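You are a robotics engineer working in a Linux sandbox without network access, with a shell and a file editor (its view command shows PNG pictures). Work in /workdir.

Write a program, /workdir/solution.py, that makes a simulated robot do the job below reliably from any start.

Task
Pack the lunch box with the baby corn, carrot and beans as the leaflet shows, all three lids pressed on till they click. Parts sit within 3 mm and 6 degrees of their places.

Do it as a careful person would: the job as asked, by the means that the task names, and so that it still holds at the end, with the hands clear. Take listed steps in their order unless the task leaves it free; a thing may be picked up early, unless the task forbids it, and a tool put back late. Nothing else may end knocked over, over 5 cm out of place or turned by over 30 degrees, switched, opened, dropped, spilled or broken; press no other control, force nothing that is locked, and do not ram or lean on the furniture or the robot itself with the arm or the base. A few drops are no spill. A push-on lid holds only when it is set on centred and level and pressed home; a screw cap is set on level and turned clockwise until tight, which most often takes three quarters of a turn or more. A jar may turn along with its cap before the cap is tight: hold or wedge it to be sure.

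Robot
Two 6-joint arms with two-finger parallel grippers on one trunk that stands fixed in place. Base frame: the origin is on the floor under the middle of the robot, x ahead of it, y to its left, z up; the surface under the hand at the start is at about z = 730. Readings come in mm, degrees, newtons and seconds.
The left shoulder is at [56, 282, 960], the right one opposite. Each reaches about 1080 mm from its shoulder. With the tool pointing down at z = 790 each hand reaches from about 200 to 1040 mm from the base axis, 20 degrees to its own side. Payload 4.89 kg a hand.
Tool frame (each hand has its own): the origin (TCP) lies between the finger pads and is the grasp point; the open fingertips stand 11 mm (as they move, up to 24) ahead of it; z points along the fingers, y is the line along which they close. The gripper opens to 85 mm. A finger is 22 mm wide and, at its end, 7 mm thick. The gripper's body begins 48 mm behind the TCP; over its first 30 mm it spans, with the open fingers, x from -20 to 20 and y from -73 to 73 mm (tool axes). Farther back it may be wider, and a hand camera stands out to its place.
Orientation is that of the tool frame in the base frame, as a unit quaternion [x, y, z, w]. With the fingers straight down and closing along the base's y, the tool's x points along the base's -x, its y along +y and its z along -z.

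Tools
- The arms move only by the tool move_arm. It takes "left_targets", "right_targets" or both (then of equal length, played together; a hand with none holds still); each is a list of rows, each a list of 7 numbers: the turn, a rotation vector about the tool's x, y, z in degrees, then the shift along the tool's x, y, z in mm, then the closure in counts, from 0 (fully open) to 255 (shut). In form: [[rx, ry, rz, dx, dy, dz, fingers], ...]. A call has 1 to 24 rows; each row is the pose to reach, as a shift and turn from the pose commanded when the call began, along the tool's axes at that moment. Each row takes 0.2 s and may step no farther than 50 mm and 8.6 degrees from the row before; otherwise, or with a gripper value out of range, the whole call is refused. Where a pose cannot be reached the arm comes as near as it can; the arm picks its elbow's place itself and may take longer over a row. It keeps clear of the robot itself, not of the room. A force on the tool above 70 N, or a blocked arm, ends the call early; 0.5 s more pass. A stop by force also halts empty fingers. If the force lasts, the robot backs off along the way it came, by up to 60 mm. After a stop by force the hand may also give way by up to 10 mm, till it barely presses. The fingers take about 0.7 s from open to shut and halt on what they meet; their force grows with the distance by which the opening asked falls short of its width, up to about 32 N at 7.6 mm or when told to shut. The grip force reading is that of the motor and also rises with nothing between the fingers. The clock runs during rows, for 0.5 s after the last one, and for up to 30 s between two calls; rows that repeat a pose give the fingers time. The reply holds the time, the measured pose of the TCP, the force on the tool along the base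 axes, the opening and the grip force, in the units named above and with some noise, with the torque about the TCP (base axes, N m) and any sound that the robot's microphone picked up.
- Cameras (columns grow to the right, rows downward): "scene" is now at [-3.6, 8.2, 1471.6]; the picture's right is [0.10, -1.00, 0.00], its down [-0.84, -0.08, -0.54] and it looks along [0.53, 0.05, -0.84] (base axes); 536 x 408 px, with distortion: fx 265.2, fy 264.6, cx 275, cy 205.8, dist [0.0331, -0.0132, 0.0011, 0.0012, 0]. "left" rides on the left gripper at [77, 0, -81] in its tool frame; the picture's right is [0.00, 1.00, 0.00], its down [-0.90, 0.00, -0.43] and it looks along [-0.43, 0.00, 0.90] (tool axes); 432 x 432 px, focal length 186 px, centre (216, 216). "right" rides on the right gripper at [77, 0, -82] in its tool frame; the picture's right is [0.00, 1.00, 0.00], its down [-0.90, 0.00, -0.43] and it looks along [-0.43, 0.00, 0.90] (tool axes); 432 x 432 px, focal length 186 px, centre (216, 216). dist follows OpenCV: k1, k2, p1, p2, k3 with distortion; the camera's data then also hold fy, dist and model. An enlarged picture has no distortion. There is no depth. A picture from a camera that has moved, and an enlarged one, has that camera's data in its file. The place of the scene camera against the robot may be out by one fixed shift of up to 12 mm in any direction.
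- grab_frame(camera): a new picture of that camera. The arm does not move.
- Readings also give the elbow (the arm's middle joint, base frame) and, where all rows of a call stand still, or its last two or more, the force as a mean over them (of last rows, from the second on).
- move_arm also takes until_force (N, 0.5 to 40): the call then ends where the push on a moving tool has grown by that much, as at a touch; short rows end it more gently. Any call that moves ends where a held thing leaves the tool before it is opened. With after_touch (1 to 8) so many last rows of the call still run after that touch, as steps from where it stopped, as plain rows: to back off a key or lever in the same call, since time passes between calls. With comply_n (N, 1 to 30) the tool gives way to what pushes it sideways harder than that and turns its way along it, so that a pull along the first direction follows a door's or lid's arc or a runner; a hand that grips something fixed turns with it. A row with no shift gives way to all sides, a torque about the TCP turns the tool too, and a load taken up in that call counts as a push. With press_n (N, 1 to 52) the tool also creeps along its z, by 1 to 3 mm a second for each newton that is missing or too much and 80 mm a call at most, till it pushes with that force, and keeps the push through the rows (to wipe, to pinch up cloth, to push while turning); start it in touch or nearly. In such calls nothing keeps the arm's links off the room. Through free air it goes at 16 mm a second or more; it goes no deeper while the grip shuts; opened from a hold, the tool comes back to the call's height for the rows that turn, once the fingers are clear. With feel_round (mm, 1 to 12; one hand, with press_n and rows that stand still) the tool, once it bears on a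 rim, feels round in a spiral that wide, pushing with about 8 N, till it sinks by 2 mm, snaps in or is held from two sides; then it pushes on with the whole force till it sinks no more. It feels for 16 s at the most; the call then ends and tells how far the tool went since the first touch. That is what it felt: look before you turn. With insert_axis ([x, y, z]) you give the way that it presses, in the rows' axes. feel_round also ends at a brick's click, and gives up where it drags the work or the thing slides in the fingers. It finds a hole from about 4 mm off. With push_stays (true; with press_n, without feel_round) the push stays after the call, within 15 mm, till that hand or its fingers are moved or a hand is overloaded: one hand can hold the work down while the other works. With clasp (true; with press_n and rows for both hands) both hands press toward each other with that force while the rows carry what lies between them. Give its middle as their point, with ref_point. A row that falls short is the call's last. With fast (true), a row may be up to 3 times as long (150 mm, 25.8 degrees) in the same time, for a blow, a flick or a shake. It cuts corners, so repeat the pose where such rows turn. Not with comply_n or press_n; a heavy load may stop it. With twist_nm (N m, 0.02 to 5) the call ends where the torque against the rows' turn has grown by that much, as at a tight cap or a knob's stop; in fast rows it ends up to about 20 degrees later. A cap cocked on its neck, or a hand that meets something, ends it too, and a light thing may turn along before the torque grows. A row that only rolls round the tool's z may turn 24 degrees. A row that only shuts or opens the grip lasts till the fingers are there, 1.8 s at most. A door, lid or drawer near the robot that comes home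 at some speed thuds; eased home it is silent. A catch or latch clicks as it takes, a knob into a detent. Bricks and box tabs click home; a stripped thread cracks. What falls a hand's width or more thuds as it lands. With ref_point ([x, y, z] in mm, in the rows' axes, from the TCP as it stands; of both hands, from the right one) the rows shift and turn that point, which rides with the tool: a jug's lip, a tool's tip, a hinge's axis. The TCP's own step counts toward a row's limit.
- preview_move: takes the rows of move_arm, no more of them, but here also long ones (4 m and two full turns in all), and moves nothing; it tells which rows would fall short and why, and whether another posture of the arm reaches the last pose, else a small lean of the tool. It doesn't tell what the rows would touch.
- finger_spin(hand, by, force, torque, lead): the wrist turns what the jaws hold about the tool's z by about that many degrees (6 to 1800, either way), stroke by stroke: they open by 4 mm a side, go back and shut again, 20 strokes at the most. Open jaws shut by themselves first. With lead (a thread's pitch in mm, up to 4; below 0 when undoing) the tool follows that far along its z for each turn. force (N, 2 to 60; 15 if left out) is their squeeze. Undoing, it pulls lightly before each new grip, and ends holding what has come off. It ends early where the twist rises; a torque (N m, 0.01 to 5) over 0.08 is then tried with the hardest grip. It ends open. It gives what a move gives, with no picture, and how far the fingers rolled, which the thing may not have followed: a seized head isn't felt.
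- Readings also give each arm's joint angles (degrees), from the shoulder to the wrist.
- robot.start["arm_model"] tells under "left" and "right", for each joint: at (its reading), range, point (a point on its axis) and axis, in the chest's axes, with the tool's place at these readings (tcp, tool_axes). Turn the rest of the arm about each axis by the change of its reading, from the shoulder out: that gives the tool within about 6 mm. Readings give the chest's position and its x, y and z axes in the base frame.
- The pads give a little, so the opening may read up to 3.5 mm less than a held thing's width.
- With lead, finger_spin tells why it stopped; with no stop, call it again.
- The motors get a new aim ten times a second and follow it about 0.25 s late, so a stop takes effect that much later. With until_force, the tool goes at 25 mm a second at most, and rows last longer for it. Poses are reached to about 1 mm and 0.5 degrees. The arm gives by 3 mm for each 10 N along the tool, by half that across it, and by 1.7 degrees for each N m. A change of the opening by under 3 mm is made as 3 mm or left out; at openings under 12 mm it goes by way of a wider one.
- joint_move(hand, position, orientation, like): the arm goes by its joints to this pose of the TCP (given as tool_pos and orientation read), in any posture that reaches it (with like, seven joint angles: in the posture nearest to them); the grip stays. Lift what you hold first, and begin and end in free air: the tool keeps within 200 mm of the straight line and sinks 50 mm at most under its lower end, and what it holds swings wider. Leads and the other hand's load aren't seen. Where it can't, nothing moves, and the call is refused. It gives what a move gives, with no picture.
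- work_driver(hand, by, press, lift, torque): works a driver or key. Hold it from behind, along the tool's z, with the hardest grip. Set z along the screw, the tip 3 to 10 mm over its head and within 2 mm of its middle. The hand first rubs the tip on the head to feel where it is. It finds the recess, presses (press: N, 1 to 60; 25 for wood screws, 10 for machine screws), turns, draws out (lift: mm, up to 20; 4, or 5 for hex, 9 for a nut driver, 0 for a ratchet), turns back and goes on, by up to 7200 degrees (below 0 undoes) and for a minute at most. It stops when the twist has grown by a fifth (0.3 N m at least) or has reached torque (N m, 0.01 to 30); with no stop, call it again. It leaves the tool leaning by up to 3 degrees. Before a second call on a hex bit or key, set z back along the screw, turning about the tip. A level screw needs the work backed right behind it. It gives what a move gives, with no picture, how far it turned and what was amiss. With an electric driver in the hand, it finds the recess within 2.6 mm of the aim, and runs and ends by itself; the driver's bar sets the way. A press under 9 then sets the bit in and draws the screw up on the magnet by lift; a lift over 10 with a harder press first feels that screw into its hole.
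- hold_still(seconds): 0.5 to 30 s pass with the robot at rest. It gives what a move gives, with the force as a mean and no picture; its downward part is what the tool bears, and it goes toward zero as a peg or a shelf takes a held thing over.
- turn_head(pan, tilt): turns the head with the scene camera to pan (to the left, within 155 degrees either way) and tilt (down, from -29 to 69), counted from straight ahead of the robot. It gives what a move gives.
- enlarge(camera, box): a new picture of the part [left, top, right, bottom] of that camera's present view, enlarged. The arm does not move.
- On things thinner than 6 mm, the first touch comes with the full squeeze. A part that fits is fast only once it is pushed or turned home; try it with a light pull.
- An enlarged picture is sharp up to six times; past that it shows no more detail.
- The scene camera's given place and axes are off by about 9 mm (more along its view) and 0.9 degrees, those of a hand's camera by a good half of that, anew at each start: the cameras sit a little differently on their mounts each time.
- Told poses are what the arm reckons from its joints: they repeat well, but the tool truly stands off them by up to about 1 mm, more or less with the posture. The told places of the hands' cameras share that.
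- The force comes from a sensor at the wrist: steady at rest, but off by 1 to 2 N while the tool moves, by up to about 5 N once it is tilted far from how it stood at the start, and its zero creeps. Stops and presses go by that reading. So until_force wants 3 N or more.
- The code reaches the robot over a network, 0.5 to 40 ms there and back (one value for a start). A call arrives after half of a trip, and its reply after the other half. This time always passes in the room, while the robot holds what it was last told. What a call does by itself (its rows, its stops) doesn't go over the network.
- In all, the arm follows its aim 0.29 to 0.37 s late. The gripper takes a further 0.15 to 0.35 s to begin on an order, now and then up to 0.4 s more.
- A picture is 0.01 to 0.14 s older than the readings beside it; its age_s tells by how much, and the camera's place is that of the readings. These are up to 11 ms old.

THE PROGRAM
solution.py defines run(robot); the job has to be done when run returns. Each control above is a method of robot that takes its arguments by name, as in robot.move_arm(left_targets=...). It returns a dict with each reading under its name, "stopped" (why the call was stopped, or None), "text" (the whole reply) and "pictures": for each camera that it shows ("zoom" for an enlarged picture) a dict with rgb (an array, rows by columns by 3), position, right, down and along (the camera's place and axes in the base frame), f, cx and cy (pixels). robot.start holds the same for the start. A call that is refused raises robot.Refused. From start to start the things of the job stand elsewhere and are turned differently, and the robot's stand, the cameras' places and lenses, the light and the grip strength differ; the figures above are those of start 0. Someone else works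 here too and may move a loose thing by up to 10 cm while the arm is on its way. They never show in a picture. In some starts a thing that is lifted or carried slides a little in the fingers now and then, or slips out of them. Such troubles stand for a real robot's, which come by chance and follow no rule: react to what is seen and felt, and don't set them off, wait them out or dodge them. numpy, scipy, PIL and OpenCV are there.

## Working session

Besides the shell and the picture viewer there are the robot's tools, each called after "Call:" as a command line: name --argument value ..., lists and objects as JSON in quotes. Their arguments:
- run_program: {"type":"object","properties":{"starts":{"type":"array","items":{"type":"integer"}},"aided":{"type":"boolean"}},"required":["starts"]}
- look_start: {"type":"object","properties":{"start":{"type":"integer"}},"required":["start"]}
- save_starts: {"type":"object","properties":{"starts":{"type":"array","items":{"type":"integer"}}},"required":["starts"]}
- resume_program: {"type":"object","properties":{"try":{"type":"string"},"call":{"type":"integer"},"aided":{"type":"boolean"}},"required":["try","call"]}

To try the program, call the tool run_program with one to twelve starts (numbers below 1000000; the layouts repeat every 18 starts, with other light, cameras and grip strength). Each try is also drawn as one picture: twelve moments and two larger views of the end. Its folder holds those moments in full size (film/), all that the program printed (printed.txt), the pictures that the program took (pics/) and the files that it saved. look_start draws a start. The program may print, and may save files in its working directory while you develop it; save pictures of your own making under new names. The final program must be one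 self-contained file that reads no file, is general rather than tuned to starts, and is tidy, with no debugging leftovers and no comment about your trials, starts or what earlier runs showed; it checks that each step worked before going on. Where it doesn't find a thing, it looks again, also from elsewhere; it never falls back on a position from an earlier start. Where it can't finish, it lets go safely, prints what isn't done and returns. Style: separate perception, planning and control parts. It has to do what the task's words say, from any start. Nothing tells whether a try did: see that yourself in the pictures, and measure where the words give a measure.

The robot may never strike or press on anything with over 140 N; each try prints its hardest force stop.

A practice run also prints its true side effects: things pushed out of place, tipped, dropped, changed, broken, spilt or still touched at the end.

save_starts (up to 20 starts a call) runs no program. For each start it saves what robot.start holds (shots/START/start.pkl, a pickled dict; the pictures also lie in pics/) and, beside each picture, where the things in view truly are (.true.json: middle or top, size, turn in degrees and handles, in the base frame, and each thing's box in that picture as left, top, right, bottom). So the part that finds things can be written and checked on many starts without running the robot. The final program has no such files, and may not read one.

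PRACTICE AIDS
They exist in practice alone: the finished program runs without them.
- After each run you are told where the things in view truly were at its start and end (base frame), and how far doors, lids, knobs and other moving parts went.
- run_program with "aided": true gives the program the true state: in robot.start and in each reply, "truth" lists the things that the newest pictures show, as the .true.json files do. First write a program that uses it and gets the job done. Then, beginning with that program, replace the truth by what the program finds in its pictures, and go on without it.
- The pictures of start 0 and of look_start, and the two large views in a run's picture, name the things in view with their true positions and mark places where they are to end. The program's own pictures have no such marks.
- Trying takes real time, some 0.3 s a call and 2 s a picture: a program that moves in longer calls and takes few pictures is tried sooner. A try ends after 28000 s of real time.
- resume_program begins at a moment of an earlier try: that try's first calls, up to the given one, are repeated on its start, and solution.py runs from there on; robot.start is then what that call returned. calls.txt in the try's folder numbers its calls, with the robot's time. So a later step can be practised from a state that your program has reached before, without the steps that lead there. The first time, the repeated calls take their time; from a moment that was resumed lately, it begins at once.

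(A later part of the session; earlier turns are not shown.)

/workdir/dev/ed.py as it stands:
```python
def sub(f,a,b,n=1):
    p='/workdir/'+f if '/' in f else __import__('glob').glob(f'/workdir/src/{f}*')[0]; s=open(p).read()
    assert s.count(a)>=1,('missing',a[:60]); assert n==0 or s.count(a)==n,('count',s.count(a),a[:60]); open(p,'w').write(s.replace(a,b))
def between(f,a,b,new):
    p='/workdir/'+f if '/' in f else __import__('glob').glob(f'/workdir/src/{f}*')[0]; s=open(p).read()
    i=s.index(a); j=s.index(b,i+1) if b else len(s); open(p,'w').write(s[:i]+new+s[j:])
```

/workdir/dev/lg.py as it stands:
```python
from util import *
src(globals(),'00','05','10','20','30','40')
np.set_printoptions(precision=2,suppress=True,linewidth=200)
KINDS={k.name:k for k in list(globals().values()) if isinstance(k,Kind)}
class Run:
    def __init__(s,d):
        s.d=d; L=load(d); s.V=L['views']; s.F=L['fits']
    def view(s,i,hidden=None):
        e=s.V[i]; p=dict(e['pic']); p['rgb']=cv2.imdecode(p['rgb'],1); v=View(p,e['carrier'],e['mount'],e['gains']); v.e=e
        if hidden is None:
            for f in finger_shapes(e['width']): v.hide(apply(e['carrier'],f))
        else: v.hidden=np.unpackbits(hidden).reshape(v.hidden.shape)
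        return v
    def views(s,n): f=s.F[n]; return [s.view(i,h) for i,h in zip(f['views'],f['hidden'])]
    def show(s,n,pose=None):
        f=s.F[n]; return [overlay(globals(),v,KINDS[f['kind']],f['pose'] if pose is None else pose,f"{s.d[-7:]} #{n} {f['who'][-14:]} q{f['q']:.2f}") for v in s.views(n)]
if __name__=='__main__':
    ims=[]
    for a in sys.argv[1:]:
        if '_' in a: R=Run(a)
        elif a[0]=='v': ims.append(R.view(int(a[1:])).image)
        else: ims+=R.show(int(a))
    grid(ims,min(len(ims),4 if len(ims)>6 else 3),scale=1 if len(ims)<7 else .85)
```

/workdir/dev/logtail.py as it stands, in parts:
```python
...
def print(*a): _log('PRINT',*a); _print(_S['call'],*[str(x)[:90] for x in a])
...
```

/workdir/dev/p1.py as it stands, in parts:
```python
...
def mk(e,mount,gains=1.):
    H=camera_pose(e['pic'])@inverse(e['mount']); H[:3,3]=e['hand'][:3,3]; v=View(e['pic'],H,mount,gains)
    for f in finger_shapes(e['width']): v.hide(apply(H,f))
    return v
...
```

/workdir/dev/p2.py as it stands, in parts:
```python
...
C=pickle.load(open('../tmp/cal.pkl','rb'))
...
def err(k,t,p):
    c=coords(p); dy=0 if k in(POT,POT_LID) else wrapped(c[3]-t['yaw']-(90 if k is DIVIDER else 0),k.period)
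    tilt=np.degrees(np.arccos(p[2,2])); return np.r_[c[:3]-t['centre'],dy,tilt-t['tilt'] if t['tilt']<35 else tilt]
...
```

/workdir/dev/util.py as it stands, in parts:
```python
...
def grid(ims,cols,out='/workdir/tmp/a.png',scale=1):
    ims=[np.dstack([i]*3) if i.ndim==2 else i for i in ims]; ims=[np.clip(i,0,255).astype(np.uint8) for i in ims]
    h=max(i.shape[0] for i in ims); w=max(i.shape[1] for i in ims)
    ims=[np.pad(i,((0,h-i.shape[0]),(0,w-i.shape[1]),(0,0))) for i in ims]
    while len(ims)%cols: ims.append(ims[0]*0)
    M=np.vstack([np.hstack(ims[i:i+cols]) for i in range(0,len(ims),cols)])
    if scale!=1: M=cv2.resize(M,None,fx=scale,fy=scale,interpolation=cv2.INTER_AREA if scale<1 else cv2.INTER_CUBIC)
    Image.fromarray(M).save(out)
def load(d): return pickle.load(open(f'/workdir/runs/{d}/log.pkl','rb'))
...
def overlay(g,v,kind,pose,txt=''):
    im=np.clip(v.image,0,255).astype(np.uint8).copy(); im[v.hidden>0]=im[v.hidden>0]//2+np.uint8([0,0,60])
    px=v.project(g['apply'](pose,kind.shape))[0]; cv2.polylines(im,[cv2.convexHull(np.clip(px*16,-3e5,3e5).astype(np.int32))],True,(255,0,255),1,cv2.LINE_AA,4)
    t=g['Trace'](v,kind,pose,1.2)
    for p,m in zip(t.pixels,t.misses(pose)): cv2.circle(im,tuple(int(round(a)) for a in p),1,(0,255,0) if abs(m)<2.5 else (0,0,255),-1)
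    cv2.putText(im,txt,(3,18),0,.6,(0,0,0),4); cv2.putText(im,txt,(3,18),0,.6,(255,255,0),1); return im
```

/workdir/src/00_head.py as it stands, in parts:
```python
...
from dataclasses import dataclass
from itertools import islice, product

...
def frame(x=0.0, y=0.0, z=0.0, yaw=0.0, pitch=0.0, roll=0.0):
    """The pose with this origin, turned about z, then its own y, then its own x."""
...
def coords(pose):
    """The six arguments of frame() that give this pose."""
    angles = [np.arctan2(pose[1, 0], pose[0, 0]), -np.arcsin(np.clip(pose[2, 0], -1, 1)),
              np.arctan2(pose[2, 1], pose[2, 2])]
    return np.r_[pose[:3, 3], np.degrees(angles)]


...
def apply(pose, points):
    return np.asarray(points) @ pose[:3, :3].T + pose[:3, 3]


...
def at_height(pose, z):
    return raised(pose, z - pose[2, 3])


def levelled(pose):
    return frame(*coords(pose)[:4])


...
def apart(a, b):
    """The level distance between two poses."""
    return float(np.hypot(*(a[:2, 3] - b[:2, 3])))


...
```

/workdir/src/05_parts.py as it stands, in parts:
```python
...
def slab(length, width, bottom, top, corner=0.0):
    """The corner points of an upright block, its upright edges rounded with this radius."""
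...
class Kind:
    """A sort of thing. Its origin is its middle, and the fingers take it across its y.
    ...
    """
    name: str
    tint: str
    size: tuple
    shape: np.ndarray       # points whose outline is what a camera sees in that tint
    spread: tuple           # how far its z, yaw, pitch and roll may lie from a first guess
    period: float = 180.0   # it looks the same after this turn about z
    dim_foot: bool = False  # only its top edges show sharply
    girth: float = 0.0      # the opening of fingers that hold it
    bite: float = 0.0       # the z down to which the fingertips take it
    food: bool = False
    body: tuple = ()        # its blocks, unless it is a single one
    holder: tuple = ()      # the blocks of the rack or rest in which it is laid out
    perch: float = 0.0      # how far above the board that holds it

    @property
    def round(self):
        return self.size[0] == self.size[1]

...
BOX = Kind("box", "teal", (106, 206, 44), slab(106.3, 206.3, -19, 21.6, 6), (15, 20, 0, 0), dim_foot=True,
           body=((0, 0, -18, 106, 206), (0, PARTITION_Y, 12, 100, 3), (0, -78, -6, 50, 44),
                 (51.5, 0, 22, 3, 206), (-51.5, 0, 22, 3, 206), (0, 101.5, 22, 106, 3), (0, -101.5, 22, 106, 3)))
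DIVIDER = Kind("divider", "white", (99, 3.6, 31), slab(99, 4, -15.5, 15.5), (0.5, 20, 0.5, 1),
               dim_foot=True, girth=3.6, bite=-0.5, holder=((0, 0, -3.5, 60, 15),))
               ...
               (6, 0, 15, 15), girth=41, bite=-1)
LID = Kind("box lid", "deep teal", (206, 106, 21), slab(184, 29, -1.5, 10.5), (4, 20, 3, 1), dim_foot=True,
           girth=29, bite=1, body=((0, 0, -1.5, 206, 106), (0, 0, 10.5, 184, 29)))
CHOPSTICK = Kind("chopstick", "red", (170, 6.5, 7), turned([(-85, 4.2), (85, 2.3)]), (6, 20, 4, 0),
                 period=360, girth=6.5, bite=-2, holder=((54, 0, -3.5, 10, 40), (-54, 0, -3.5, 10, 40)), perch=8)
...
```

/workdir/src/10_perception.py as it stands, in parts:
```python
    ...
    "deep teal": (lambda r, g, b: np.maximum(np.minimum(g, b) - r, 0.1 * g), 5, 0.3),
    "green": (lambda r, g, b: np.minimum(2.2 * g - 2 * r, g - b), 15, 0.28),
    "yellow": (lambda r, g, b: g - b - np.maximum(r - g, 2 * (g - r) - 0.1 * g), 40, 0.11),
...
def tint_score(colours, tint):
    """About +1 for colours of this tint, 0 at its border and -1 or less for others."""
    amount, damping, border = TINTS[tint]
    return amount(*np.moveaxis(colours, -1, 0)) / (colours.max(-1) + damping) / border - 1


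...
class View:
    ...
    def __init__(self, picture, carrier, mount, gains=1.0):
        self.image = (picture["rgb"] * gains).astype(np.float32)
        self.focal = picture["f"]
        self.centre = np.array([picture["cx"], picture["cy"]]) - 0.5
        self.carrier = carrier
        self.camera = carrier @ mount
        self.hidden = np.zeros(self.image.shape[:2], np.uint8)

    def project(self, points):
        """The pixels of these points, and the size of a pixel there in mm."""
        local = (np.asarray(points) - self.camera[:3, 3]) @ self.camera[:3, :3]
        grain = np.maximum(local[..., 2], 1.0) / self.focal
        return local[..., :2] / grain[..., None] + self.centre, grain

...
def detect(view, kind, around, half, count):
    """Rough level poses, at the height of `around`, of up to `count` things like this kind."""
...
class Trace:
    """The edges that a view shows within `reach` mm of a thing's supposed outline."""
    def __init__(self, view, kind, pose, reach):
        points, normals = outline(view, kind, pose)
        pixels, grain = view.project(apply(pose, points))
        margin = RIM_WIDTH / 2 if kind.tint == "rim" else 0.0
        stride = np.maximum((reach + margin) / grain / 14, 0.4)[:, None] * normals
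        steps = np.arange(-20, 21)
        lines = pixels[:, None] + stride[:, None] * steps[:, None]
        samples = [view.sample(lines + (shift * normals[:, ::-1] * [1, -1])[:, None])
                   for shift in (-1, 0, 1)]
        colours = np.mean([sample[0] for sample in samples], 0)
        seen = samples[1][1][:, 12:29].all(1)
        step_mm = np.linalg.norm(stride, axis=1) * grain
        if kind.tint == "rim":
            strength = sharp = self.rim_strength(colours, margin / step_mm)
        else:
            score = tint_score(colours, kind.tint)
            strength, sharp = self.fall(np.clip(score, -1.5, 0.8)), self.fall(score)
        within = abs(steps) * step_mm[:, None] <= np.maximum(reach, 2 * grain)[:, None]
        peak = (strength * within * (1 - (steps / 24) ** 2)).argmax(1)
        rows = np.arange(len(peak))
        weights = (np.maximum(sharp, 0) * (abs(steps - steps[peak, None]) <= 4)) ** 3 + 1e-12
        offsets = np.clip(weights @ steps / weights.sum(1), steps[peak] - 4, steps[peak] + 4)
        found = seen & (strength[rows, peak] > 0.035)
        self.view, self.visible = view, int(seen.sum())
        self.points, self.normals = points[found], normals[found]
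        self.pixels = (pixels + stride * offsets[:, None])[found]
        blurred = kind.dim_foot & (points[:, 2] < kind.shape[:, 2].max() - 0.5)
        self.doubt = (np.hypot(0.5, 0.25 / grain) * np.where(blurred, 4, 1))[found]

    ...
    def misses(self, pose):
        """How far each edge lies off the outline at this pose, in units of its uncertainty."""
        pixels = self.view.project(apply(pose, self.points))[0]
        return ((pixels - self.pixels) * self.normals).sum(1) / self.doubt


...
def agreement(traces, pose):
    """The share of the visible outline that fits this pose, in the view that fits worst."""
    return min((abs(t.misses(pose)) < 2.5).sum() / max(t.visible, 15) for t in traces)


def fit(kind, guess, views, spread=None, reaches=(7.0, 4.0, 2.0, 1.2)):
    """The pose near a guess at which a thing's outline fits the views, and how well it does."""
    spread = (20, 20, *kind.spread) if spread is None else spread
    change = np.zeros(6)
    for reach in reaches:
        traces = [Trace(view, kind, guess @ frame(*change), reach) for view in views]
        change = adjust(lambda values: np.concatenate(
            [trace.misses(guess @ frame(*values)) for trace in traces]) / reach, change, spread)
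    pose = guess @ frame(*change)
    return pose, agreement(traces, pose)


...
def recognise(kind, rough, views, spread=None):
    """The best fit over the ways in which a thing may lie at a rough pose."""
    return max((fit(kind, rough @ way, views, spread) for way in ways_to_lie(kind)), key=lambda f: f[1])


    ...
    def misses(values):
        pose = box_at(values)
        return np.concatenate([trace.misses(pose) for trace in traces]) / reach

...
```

View /workdir/tmp/b.png

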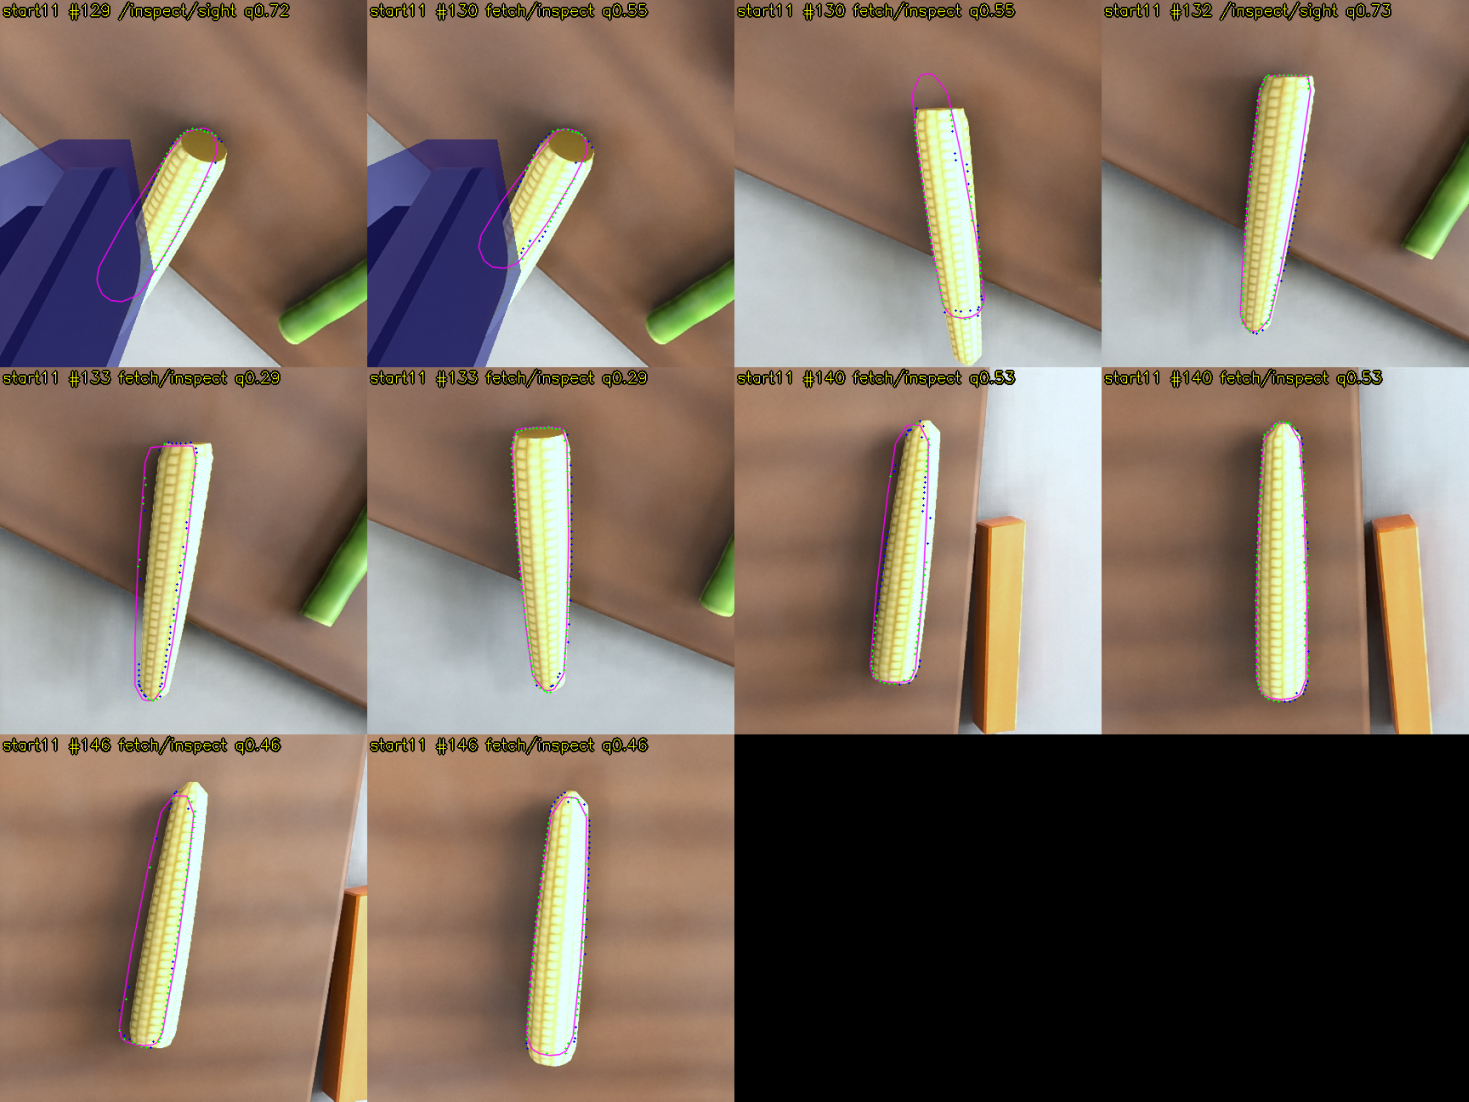

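```bash
cd /workdir; python - <<'EOF'
import pickle,glob,collections
D=collections.defaultdict(list)
for f in sorted(glob.glob('runs/023_*/drops.pkl')):
    s=f.split('start')[1].split('/')[0]; last=None
    for n,h,p,x,y,a,r,w in pickle.load(open(f,'rb')): D[n,h,p].append((s,x,y,a,r,w))
for k,v in D.items():
    o='';l=None
    for s,x,y,a,r,w in v:
        if s!=l: o+=f' |{s}:'; l=s
        o+=f' {x:.0f},{y:.0f},{a:.0f}{"R" if r else ""}{"!" if w<9 else ""}'.replace('-0','0')
    print(k,o)
EOF
```

```text
('corn', 28, 14)  |1: -5,0,-3 -4,0,0 -5,0,0 |11: -2,-7,-3R |3: -4,-22,7R |5: -4,0,0 -5,0,0 -5,0,0 |8: -5,1,0 -6,0,-1 -6,1,0
('corn', 28, -14)  |1: 2,0,-1 3,0,0 3,1,1 |11: 3,1,0 |3: 3,0,-1 |5: 2,4,-2R 3,-6,-1R 3,-6,2R |8: 3,6,-2R 3,1,0 3,5,-2R
('corn', 28, 22)  |1: -7,-1,1 -7,1,-3 -9,-5,2R |11: -3,-22,0R |3: -7,5,-2R |5: -7,-1,0 -7,10,-4 -5,12,-5R |8: -6,1,0 -6,-4,3R -7,2,-3
('corn', 28, -22)  |1: 6,0,1 7,0,0 6,0,-1 |11: 6,0,-1 |3: 7,-1,-2 |5: 5,0,0 6,-5,2R 5,-1,-1 |8: 6,0,0 6,18,-4R 6,0,0
('corn', 28, 30)  |1: -10,0,1 -9,0,0 -9,0,0 |11: -3,-22,-2R |3: -9,1,0 |5: -9,-1,0 -10,0,0 -9,-9,7R |8: -9,2,-1 -7,24,-7 -9,-3,-2R
('corn', 28, -30)  |1: 13,-28,6R 11,0,0 10,1,0 |11: 11,0,0 |3: 13,22,-12R |5: 11,-1,0 10,0,0 10,-1,-1 |8: 9,1,-1 11,1,0 11,0,0
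('corn', 38, 14)  |1: -5,0,1 -5,1,-2 -4,-16,7R |11: 19,-92,26R |3: 12,21,-20 |5: -5,-7,2R -6,0,-1 -6,0,-1 |8: -5,0,0 -5,0,1 -6,-1,2
('corn', 38, -14)  |1: 3,5,-3R 2,0,-1 3,0,0 |3: 12,20,-25 |5: 2,-1,0 2,-1,0 2,-12,0 |8: 2,-6,1R 2,12,-2R 1,1,0
('corn', 38, 22)  |1: -3,-23,9R -5,11,-6R -5,-17,6R |3: 1,-2,-19R |5: -6,1,-2 -5,-23,8R -5,-1,0 |8: -5,8,-4R -6,12,-4R -6,0,1
('corn', 38, -22)  |1: 6,0,0 7,-1,-1 6,-2,1 |3: -7,-24,-17R |5: 6,-1,1 5,0,0 6,-1,-1 |8: 6,-4,3R 6,-5,4R 5,-4,2R
('corn', 38, 30)  |1: -9,0,0 -9,0,0 -11,-1,0 |5: -11,0,0 -11,-1,0 -11,0,0 |8: -10,1,0 -10,1,0 -9,17,-7R
('corn', 38, -30)  |1: 11,-1,1 12,1,1 12,-1,-1 |5: 12,-1,0 11,0,0 12,0,-1 |8: 11,1,1 12,1,-1 13,-11,4R
('corn', 13, 14)  |1: -4,0,0 -3,-23,7 -4,0,-1 |5: -4,0,0 -4,0,0 -5,-1,-1 |8: -4,-1,-2 -3,0,-1 -4,0,0
('corn', 13, -14)  |1: 4,11,-3R 3,11,-3R 4,17,-5R |5: 3,-1,0 3,-18,4R 3,-14,3R |8: 3,1,0 3,19,-5R 3,0,-1
('corn', 14.5, -20)  |1: 5,1,1 6,-6,1R 4,0,0 |5: 4,0,0 5,-2,-1 3,7,-3R |8: 6,-22,7R 6,1,0 5,0,0
('corn', 13, 20)  |1: -6,-12,3R -10,19,7 -3,22,-7R |5: -3,-16,17R -6,-1,-2 -5,-1,0 |8: -5,23,-7R -6,-2,-4 -5,13,1R
('corn', 7, 0)  |1: 0,0,0 0,-6,0R -1,1,0 |5: 0,0,1 -1,-1,1 -1,-1,0 |8: -1,1,0 0,0,-2 0,0,-1
('bean', 28, 0)  |1: 0,-1,0 0,0,0 0,22,-2R |11: -116,151,168R |3: 0,2,-2 0,-4,0R -1,1,-2 |5: -1,1,0 -1,0,0 -1,10,-2R |8: 0,-4,0R 0,-25,3R 0,-7,1R
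('bean', 30, -22)  |1: 7,1,1 7,3,-1R 7,-1,0 |3: 7,0,-2 3,24,-5R 6,-3,0R |5: 6,0,0 7,0,-1 6,1,-1 |8: 7,0,1 7,0,0 7,-1,0
('bean', 13, -18)  |1: 4,0,0 4,0,1 4,0,0 |3: 2,-5,-3R 3,-5,-2R 2,3,-1R |5: 4,1,0 3,1,0 3,0,0 |8: 4,0,0 4,0,0 4,0,0
('bean', 8, 0)  |1: 0,-1,1 0,-10,1 -1,0,0 |3: -1,4,0R -1,0,-1 -1,9,0R |5: -1,0,0 -1,5,0R 0,1,0 |8: 1,8,0 1,8,-1 1,0,0
('carrot', 28, 0)  |1: 0,0,0 0,-1,0 |11: 0,0,0 0,1,0 |3: 0,0,0 0,-1,0 |5: 1,-1,-3! |8: 0,1,-2 -1,-2,2
('carrot', 30, -22)  |1: 8,1,3 7,-1,0 |11: 8,1,2 7,0,0 |3: 8,-1,0 6,-9,3R |5: 0,-1,-4! |8: 3,12,-2R 8,45,-4R
('carrot', 12, -17)  |1: 5,1,0 6,0,0 |11: 3,2,0 3,-2,-2 |3: 4,-1,-1 4,2,0 |8: 2,11,-2R
```

```bash
cd /workdir/dev; sed -n 1,40p p6.py; ls ../runs | tr '\n' ' '; python - <<'EOF'
from lg import *
R=Run('017_start8')
v=R.views(209)[1]; v2=R.views(221)[0]; v3=R.views(211)[0]; v4=R.views(236)[0]
ims=[]
for w in (v,v2,v3,v4):
    r,g,b=np.moveaxis(w.image,-1,0)
    ims+=[w.image,128+600*(g-r)/(w.image.max(-1)+10)]
for s in (2,4,11):
    Q=Run(f'017_start{s}')
    n=max([i for i,f in enumerate(Q.F) if f['kind']=='box lid'],key=lambda i:(Q.F[i]['views'][0],Q.F[i]['q']) if Q.F[i]['q']>.5 else (0,0)); w=Q.views(n)[0]; r,g,b=np.moveaxis(w.image,-1,0)
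    ims+=[w.image,128+600*(g-r)/(w.image.max(-1)+10)]
grid(ims,6,scale=.6)
EOF
```

```text
from p2 import *
import dataclasses
np.set_printoptions(precision=2,suppress=True,linewidth=200)
for s in (1,6,7,11,12,17):
    L=load(f'014_start{s}'); box=frame(*L[0]['box'],764)
    E=[e for e in L if e['tag']=='survey']; V=[mk(e,*C[s,e['side']]) for e in E if e['pic']['f']>200]
    t=time.time(); b=detect_broad(V,BOARD,at_height(box,736),200)[0]; print(s,' board',np.round(coords(inverse(box)@b)[:4],1),round(time.time()-t,1),fit(BOARD,b,V)[1])
    T=[Trace(v,BOARD,b,4) for v in V]; P=np.vstack([t.points for t in T]); M=np.concatenate([-t.misses(b)*t.doubt*t.view.project(apply(b,t.points))[1] for t in T])
    print('   sides',[round(float(np.median(M[abs(P[:,i]-x)<.01])),1) for i,x in((0,168),(0,-168),(1,398),(1,-398))])
    truth={(e['thing']['name'],tuple(e['thing']['centre'])):e['thing'] for e in L if 'thing' in e}.values()
    t0=time.time()
    for k in list(K.values())+[COVER]:
        F=[]
        for v in V:
            for d in detect(v,k,frame(b[0,3],v.camera[1,3],742+k.size[2]/2),330,5):
                l=abs(inverse(b)@d)[:2,3]-[168,398]
                if l.max()<110: F.append(recognise(k,d,[v]))
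        F.sort(key=lambda f:-f[1]); U=[]
        for p,q in F:
            if all(apart(p,u)>20 for u,_ in U): U.append((p,q))
        tt=[t for t in truth if K[t['name']] is k]
        print('   ',k.name,len(tt),[(round(q,2),int(min([apart(p,frame(*t['centre'])) for t in tt]+[999]))) for p,q in U if q>.25])
    print(time.time()-t0)
002_start0 003_start8 004_start0 005_start0 006_start0 007_start0 008_start0 009_start0 010_start0 011_start4 012_start4 013_start4 014_start1 014_start11 014_start12 014_start17 014_start6 014_start7 015_start0 016_start2 016_start8 017_start11 017_start2 017_start4 017_start8 018_start11 019_start11 020_start11 021_start11 022_start11 023_start1 023_start11 023_start3 023_start5 023_start8 
```

View /workdir/tmp/a.png

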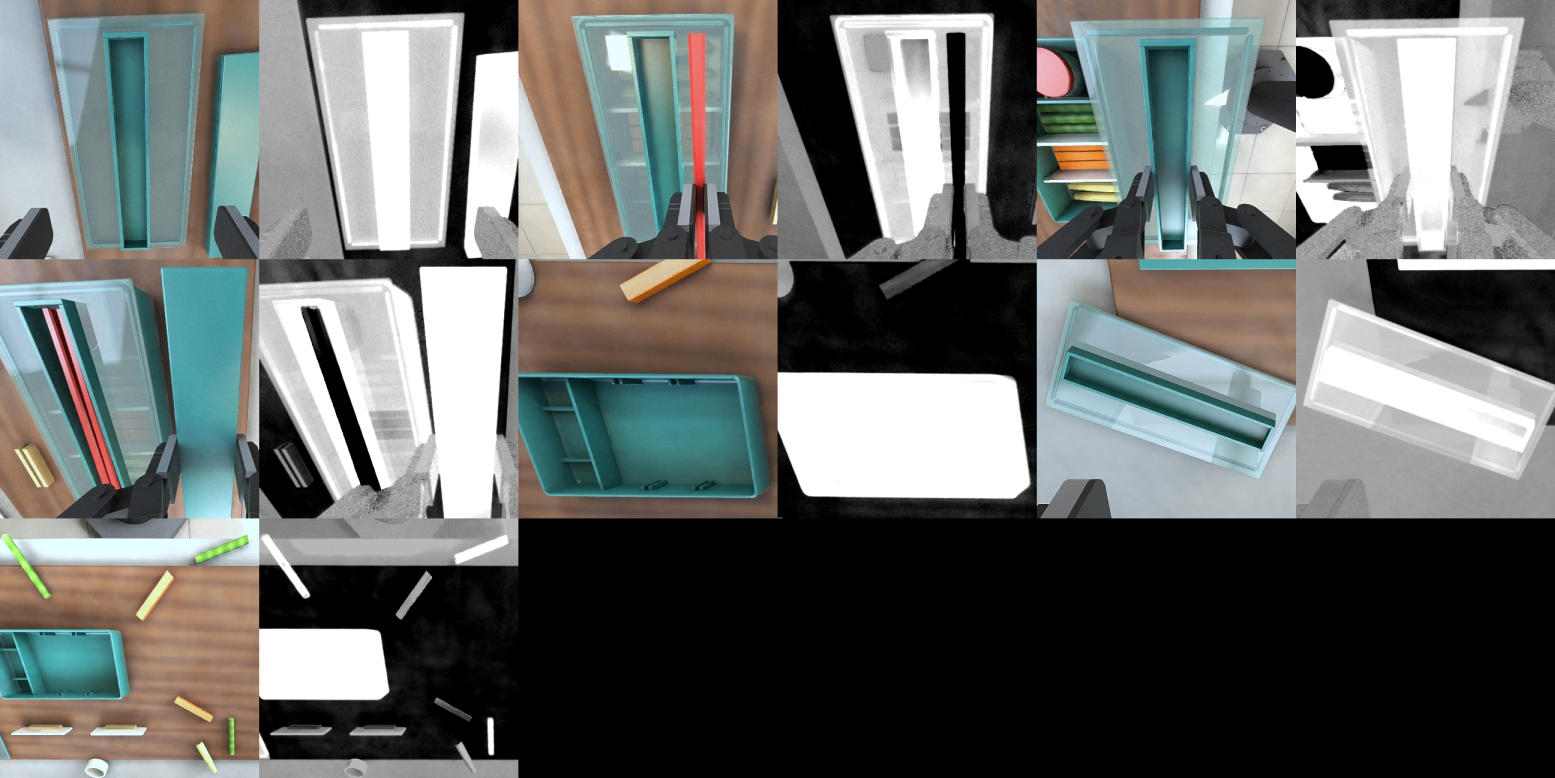

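```bash
cd /workdir/dev; cat p2.py | head -40
```

```text
from p1 import *
C=pickle.load(open('../tmp/cal.pkl','rb'))
K={'divider':DIVIDER,'baby corn cob':CORN,'carrot baton':CARROT,'trimmed bean':BEAN,'sauce pot':POT,'short chopstick':CHOPSTICK,'sauce pot lid':POT_LID,'lunch box lid':LID}
def err(k,t,p):
    c=coords(p); dy=0 if k in(POT,POT_LID) else wrapped(c[3]-t['yaw']-(90 if k is DIVIDER else 0),k.period)
    tilt=np.degrees(np.arccos(p[2,2])); return np.r_[c[:3]-t['centre'],dy,tilt-t['tilt'] if t['tilt']<35 else tilt]
if __name__=='__main__':
  R={}; bad=[]
  for s in (1,6,7,11,12,17):
    L=load(f'014_start{s}')
    for i,e in enumerate(L):
        if not e['tag'].startswith('wide'): continue
        t=L[i+1]['thing']; k=K[t['name']]; V=[mk(x,*C[s,e['side']]) for x in L[i:i+3]]
        ar=frame(*t['centre'][:2],742+k.size[2]/2+(8 if k is CHOPSTICK else 0)); D=detect(V[0],k,ar,120,3)
        if not D: print('none',s,t['name']); continue
        d=min(D,key=lambda d:apart(d,ar)); p0,q0=recognise(k,d,V[1:2]); p,q=fit(k,p0,V[1:]); er=err(k,t,p)
        R.setdefault(k.name,[]).append(np.r_[er,q0,q,apart(d,ar),np.linalg.norm((p0-p)[:3,3])])
        if q<.7 or np.abs(er[:3]).max()>1.6 or abs(er[3])>2: bad+=[overlay(globals(),v,k,p,f'{s} q{q:.2f} {np.round(er,1)}') for v in V[1:]]
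  np.set_printoptions(precision=2,suppress=True,linewidth=200)
  for k,r in R.items(): r=np.array(r); print(k,len(r),'mean',r.mean(0)[:5],'max',abs(r).max(0)[[0,1,2,3,4,7,8]],'q',np.median(r[:,5:7],0),r[:,5:7].min(0))
  print(len(bad)//2); grid(bad[:20],5,scale=.75)
```

```bash
cd /workdir/dev; cat p1.py | head -12; python - <<'EOF'
import json,glob,os
for s in range(18):
    T={}
    for f in glob.glob(f'../shots/{s}/pics/*.true.json'):
        j=json.load(open(f)); j=j if isinstance(j,list) else j.get('things',j)
        for t in j: T[t['name'],tuple(t['centre'])]=t
    o=[]
    for t in T.values():
        n=t['name']
        if n in('lunch box lid','sauce pot lid','short chopstick','chopstick cover','divider') and (t['tilt']>0 or t['yaw'] not in(-90,0)) : o.append(f"{n} {[int(a) for a in t['centre']]} {t['yaw']:.0f} t{t['tilt']}")
    print(s,'; '.join(o))
print([ (t['name'],t['size']) for t in T.values() if 'lid' in t['name'] or 'chop' in t['name']])
EOF
```

```text
from util import *
import time
src(globals(),'00','05','10')
def mk(e,mount,gains=1.):
    H=camera_pose(e['pic'])@inverse(e['mount']); H[:3,3]=e['hand'][:3,3]; v=View(e['pic'],H,mount,gains)
    for f in finger_shapes(e['width']): v.hide(apply(H,f))
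    return v
def cal(L,side):
    E=[e for e in L if e['side']==side and e['tag']=='cal']; m=E[0]['mount']; g0=rough_balance([e for e in L if e['side']==side][0]['pic']); V=[mk(e,m,g0) for e in E]; b=frame(*E[0]['box'],764)
    b0=at_height(detect_broad(V[:1],BOX,b@frame(30,-20),100)[0],764); g=g0*white_balance(V,b0); V=[mk(e,m,g) for e in E+[[e for e in L if e['side']==side and e['tag']=='survey'][1 if side=='left' else 2]]]
    m2,b2,q=calibrate(V,m,b0); return m2,g,b2,q,V,b,m
if __name__=='__main__':
0 sauce pot lid [449, -344, 748] 179 t0; lunch box lid [646, -342, 752] 7 t0
1 
2 
3 lunch box lid [792, -319, 752] 68 t0
4 lunch box lid [588, -378, 752] -113 t0
5 lunch box lid [765, -341, 752] -83 t0
6 lunch box lid [600, -397, 752] 85 t0
7 
8 
9 
10 lunch box lid [607, -244, 752] 92 t0
11 sauce pot lid [548, -267, 748] 79 t0
12 sauce pot lid [601, -313, 748] 5 t0; lunch box lid [776, -311, 752] -92 t0
13 lunch box lid [664, -222, 752] -86 t0
14 
15 
16 lunch box lid [674, -383, 752] 72 t0
17 lunch box lid [780, -443, 751] -95 t4
[('short chopstick', [170.0, 7.0, 7.0]), ('short chopstick', [170.0, 7.0, 7.0]), ('sauce pot lid', [41.0, 41.0, 12.0]), ('lunch box lid', [206.0, 106.0, 21.0])]
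```

```bash
cd /workdir/dev; cat > e1.py <<'EOF'
from ed import *
sub('05','''    girth: float = 0.0      # the opening''','''    fringe: "Kind" = None   # a second outline of it, in another tint
    girth: float = 0.0      # the opening''')
sub('05','''LID = Kind("box lid", "deep teal", (206, 106, 21), slab(184, 29, -1.5, 10.5), (4, 20, 3, 1), dim_foot=True,
           girth=29,''','''LID_PLATE = Kind("plate of the box lid", "pale teal", (206, 106, 4), slab(206, 106, -5.5, -1.5), ())
LID = Kind("box lid", "deep teal", (206, 106, 21), slab(184, 29, -1.5, 10.5), (4, 20, 4, 4), dim_foot=True,
           fringe=LID_PLATE, girth=29,''')
sub('05','''DIVIDER = Kind(''','''SHUT_BOX = Kind("shut box", "pale teal", BOX.size, np.vstack([BOX.shape, slab(106, 206, 23, 26)]), BOX.spread,
                dim_foot=True)
DIVIDER = Kind(''')
sub('10','''    "green": (''','''    "pale teal": (lambda r, g, b: g - r, 10, 0.08),
    "green": (''')
sub('10','''(picture["rgb"] * gains).astype''','''np.minimum(picture["rgb"] * gains / np.min(gains), 255).astype''')
sub('10','''            score = tint_score(colours, kind.tint)
''','''            score = tint_score(colours, kind.tint)
            if kind.food:
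                burnt_out = colours[..., :2].min(-1) > 248
                score[burnt_out] = np.maximum(score[burnt_out], 0.45)
''')
sub('10','''    return min((abs(t.misses(pose)) < 2.5).sum() / max(t.visible, 15) for t in traces)''',
'''    groups = [list(group) for _, group in groupby(traces, key=lambda trace: trace.view)]
    return min(sum((abs(trace.misses(pose)) < 2.5).sum() for trace in group)
               / max(sum(trace.visible for trace in group), 15) for group in groups)''')
sub('10','''        traces = [Trace(view, kind, guess @ frame(*change), reach) for view in views]''',
'''        traces = [Trace(view, part, guess @ frame(*change), reach)
                  for view in views for part in (kind, kind.fringe) if part]''')
sub('00','import islice, product','import groupby, islice, product')
EOF
python e1.py; cat > reg.py <<'EOF'
from lg import *
from multiprocessing import Pool
def one(d):
    R=Run(d); o=[]
    for n,f in enumerate(R.F):
        if 'sightings' in f['who'] or (NAMES and not any(a in f['kind'] for a in NAMES)): continue
        k=KINDS[f['kind']]; p,q=globals()[f['f']](k,f['guess'],R.views(n),*f['args'],**f['kw']); t=f['truth']
        e=lambda p: np.linalg.norm((p[:3,3]-t['centre'])[:2 if len(f['views'])==1 else 3]) if t else 0
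        o.append((d,n,f['kind'],f['who'].split('/')[-1],f['q'],q,e(f['pose']),e(p),apart(p,f['pose'])))
    return o
NAMES=[a for a in sys.argv[1:] if '_' not in a]
D=[d.split('/')[-1] for a in sys.argv[1:] if '_' in a for d in sorted(glob.glob(f'../runs/{a}*'))]
O=sum(Pool(4).map(one,D),[]); G={}
for o in O: G.setdefault(o[2:4],[]).append(o)
for k,v in sorted(G.items()):
    a=np.array([o[4:] for o in v]); print(k,len(v),'q',a[:,:2].mean(0),'min',a[:,:2].min(0),'err',a[:,2:4].mean(0),'max',a[:,2:].max(0),[(o[0][-2:],o[1]) for o in v if o[5]<o[4]-.15 or o[7]>o[6]+1][:5])
EOF
nproc; time python reg.py 017_
python - <<'EOF'
from p2 import *
np.set_printoptions(precision=2,suppress=True,linewidth=200)
ims=[]
for s in (1,6,7,11,12,17):
    L=load(f'014_start{s}')
    for i,e in enumerate(L):
        if not e['tag'].startswith('wide') or L[i+1]['thing']['name']!='lunch box lid': continue
        t=L[i+1]['thing']; k=LID; V=[mk(x,*C[s,e['side']]) for x in L[i:i+3]]
        ar=frame(*t['centre'][:2],752.5); d=min(detect(V[0],k,ar,120,3),key=lambda d:apart(d,ar)); p0,q0=recognise(k,d,V[1:2]); p,q=fit(k,p0,V[1:])
        print(s,err(k,t,p0),round(q0,2),err(k,t,p),round(q,2)); ims+=[overlay(globals(),v,LID_PLATE,p) for v in V[1:]]
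grid(ims,4,scale=.8)
EOF
```

```text
2
('baby corn', 'check_hold') 11 q [0.82 0.86] min [0.69 0.68] err [0.57 0.63] max [1.21 1.23 0.39] []
('baby corn', 'check_place') 11 q [0.81 0.85] min [0.19 0.17] err [1.3  1.41] max [6.81 8.01 1.22] [('11', 137)]
('baby corn', 'inspect') 38 q [0.76 0.93] min [0.29 0.46] err [4.76 1.34] max [14.39 14.09  4.96] [('t4', 128), ('t4', 129)]
('baby corn', 'sight') 19 q [0.84 0.97] min [0.58 0.59] err [3.61 1.85] max [11.64  9.89  6.78] []
('bean', 'check_hold') 9 q [0.83 0.84] min [0.67 0.69] err [0.81 0.82] max [1.44 1.44 0.07] []
('bean', 'check_place') 9 q [0.97 0.97] min [0.91 0.93] err [0.75 0.75] max [1.27 1.26 0.01] []
('bean', 'inspect') 20 q [0.99 0.99] min [0.87 0.88] err [0.88 0.9 ] max [1.29 1.36 0.04] []
('bean', 'sight') 10 q [1. 1.] min [1. 1.] err [1.52 1.54] max [2.32 2.32 0.08] []
('board', 'detect_broad') 4 q [0.75 0.75] min [0.72 0.72] err [0. 0.] max [0. 0. 0.] []
('box', 'check_base') 81 q [1.   0.99] min [0.63 0.63] err [0. 0.] max [0.   0.   0.09] []
('box', 'detect_broad') 8 q [1. 1.] min [1. 1.] err [0. 0.] max [0.   0.   0.01] []
('box lid', 'check_base') 6 q [0.65 0.83] min [0.59 0.8 ] err [1.96 0.43] max [2.57 0.57 2.45] []
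('box lid', 'check_hold') 1 q [0.92 0.65] min [0.92 0.65] err [1.14 1.72] max [1.14 1.72 0.6 ] [('t8', 211)]
('box lid', 'check_place') 1 q [0.96 1.  ] min [0.96 1.  ] err [0.2  0.06] max [0.2  0.06 0.2 ] []
('box lid', 'inspect') 2 q [0.86 0.97] min [0.85 0.97] err [1.91 0.39] max [1.91 0.39 0.22] []
('box lid', 'sight') 1 q [0.63 1.  ] min [0.63 1.  ] err [1.92 0.42] max [1.92 0.42 2.13] []
('carrot', 'check_hold') 9 q [0.8  0.89] min [0.57 0.57] err [0.85 0.89] max [1.63 1.66 0.27] []
('carrot', 'check_place') 9 q [1. 1.] min [0.99 0.99] err [0.84 0.84] max [1.37 1.36 0.02] []
('carrot', 'inspect') 20 q [0.97 0.94] min [0.85 0.68] err [1.33 1.17] max [2.56 2.58 0.56] [('t4', 159), ('t4', 160)]
('carrot', 'sight') 10 q [0.99 0.99] min [0.97 0.94] err [0.99 1.14] max [3.47 3.59 1.9 ] [('t4', 158)]
('chopstick', 'check_hold') 2 q [1. 1.] min [1. 1.] err [0.28 0.28] max [0.32 0.31 0.  ] []
('chopstick', 'check_place') 2 q [0.85 0.84] min [0.8  0.79] err [0.48 0.49] max [0.59 0.59 0.04] []
('chopstick', 'inspect') 8 q [0.74 0.73] min [0.7  0.67] err [1.32 1.33] max [1.72 1.73 0.  ] []
('chopstick', 'sight') 4 q [0.86 0.86] min [0.85 0.85] err [2.43 2.44] max [3.24 3.26 0.02] []
('chopstick cover', 'check_hold') 4 q [1. 1.] min [1. 1.] err [0. 0.] max [0. 0. 0.] []
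('chopstick cover', 'inspect') 2 q [1. 1.] min [1. 1.] err [0. 0.] max [0. 0. 0.] []
('chopstick cover', 'sight') 1 q [1. 1.] min [1. 1.] err [0. 0.] max [0. 0. 0.] []
('divider', 'check_hold') 8 q [0.86 0.86] min [0.82 0.82] err [0.57 0.56] max [1.18 1.19 0.15] []
('divider', 'check_place') 8 q [0.99 0.99] min [0.95 0.95] err [0.54 0.52] max [1.52 1.51 0.1 ] []
('divider', 'inspect') 16 q [0.86 0.86] min [0.75 0.75] err [0.77 0.72] max [1.41 1.32 0.06] []
('divider', 'sight') 8 q [0.86 0.87] min [0.75 0.75] err [0.53 0.51] max [1.2  1.12 0.09] []
('sauce pot', 'check_base') 9 q [1. 1.] min [0.99 0.99] err [0.75 0.75] max [1.44 1.44 0.  ] []
('sauce pot', 'check_hold') 3 q [1. 1.] min [0.99 0.99] err [0.84 0.84] max [1.14 1.14 0.  ] []
('sauce pot', 'check_place') 3 q [1. 1.] min [1. 1.] err [0.68 0.67] max [0.97 0.97 0.  ] []
('sauce pot', 'inspect') 6 q [0.88 0.88] min [0.41 0.4 ] err [1.79 1.79] max [6.44 6.42 0.07] []
('sauce pot', 'sight') 3 q [0.96 0.96] min [0.88 0.88] err [2.75 2.75] max [7.61 7.62 0.02] []
('sauce pot lid', 'check_hold') 9 q [0.94 0.94] min [0.6 0.6] err [0.8 0.8] max [1.39 1.39 0.  ] []
('sauce pot lid', 'check_place') 1 q [1. 1.] min [1. 1.] err [0.48 0.48] max [0.48 0.48 0.  ] []
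('sauce pot lid', 'inspect') 6 q [1. 1.] min [1. 1.] err [0.55 0.55] max [0.84 0.84 0.  ] []
('sauce pot lid', 'sight') 3 q [1. 1.] min [1. 1.] err [0.37 0.37] max [0.7  0.7  0.02] []
1 [ 0.47  0.47 -0.58 -0.14  0.47] 1.0 [ 0.24  0.49 -0.45 -0.01  0.24] 0.98
6 [ 0.26 -0.21 -0.39  0.35  0.18] 1.0 [ 0.24 -0.15 -0.32  0.33  0.11] 0.98
7 [ 0.29  0.69 -0.98 -0.18  0.75] 1.0 [ 0.14  0.56 -0.9  -0.04  0.41] 0.97
11 [-0.12 -1.07 -3.96  0.76  4.01] 0.85 [ 0.33  0.03 -0.61  0.03  0.29] 0.97
12 [ 0.82 -0.86 -0.54 -0.44  0.31] 1.0 [ 0.63 -0.89 -0.31 -0.4   0.29] 0.98
17 [ 0.16 -0.81 -1.56  0.23 -0.19] 1.0 [-0.17 -0.88 -1.22  0.29 -0.21] 0.97
real	0m8.222s
user	0m13.655s
sys	0m0.680s
```

```bash
cd /workdir/dev; python - <<'EOF'
from lg import *
ims=[]
R=Run('017_start4')
for n in (127,128,159):
    f=R.F[n]; p,q=globals()[f['f']](KINDS[f['kind']],f['guess'],R.views(n),*f['args']); print(n,f['who'],q,coords(p),f['truth']); ims+=R.show(n,p)
for s in (2,4,8):
    Q=Run(f'017_start{s}')
    for n,f in enumerate(Q.F):
        if f['kind']=='sauce pot' and f['q']<.6 and 'sightings' not in f['who']: print(s,n,f['f'],f['q'],coords(f['pose']),Q.F[n+1]['q']); ims+=Q.show(n)[:1]
R=Run('017_start8'); ims+=R.show(216)
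grid(ims,4,scale=.9)
for n in (216,225,219):
    f=R.F[n]; g=at_height(levelled(f['pose']),753.5); p,q=fit(CHOPSTICK,g,R.views(n),(9,9,0,5,0,0))
    for v in R.views(n):
        t=Trace(v,CHOPSTICK,p,3); M=-t.misses(p)*t.doubt*v.project(apply(p,t.points))[1]; P=t.points
        print([[round(float(np.median(M[(abs(P[:,0]-x)<10)&(P[:,1]*s>0)&(abs(P[:,0])<84)])),1) for s in(1,-1)] for x in(-74,-40,0,40,74)],[np.round(np.median(M[abs(P[:,0]-x)<.1]),1) for x in(-85,85)])
EOF
```

```text
127 fetch/inspect/sight 0.9904761904761905 [353.23 212.5  750.97  60.21   4.9    0.  ] {'name': 'baby corn cob', 'centre': [352.0, 213.0, 749.0], 'size': [82.0, 15.0, 14.0], 'yaw': 59.0, 'tilt': 1, 'foot_top_z': [740.0, 757.0]}
128 fetch/inspect 0.9619047619047619 [352.14 213.14 747.05  59.01   0.87  -0.51] {'name': 'baby corn cob', 'centre': [352.0, 213.0, 749.0], 'size': [82.0, 15.0, 14.0], 'yaw': 59.0, 'tilt': 1, 'foot_top_z': [740.0, 757.0]}
159 fetch/inspect 0.7023809523809523 [551.64 143.36 747.65  19.    -0.9    1.71] {'name': 'carrot baton', 'centre': [552.0, 143.0, 748.0], 'size': [78.0, 12.0, 12.0], 'yaw': -161.0, 'tilt': 0, 'foot_top_z': [742.0, 754.0]}
4 197 fit 0.4074074074074074 [ 327.29 -131.82  752.35  -87.52   34.69   -2.12] 0.8796296296296297
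[[0.0, 0.7], [0.4, 0.9], [0.5, 0.9], [0.7, 1.1], [0.9, 1.3]] [np.float64(0.3), np.float64(0.2)]
[[0.0, -0.2], [0.2, 0.1], [0.3, 0.3], [0.5, 0.6], [0.5, 0.7]] [np.float64(0.2), np.float64(0.5)]
[[0.3, 0.7], [0.5, 0.8], [0.7, 0.9], [0.9, 1.0], [1.0, 1.0]] [np.float64(0.4), np.float64(0.6)]
[[-0.1, -0.3], [0.2, 0.1], [0.4, 0.2], [0.3, 0.5], [0.4, 0.6]] [np.float64(0.2), np.float64(0.4)]
[[0.2, 0.8], [0.4, 0.9], [0.5, 1.0], [0.7, 1.1], [1.0, 1.1]] [np.float64(0.3), np.float64(0.2)]
[[-0.1, -0.2], [0.2, 0.0], [0.2, 0.2], [0.4, 0.6], [0.5, 0.6]] [np.float64(0.2), np.float64(0.4)]
```

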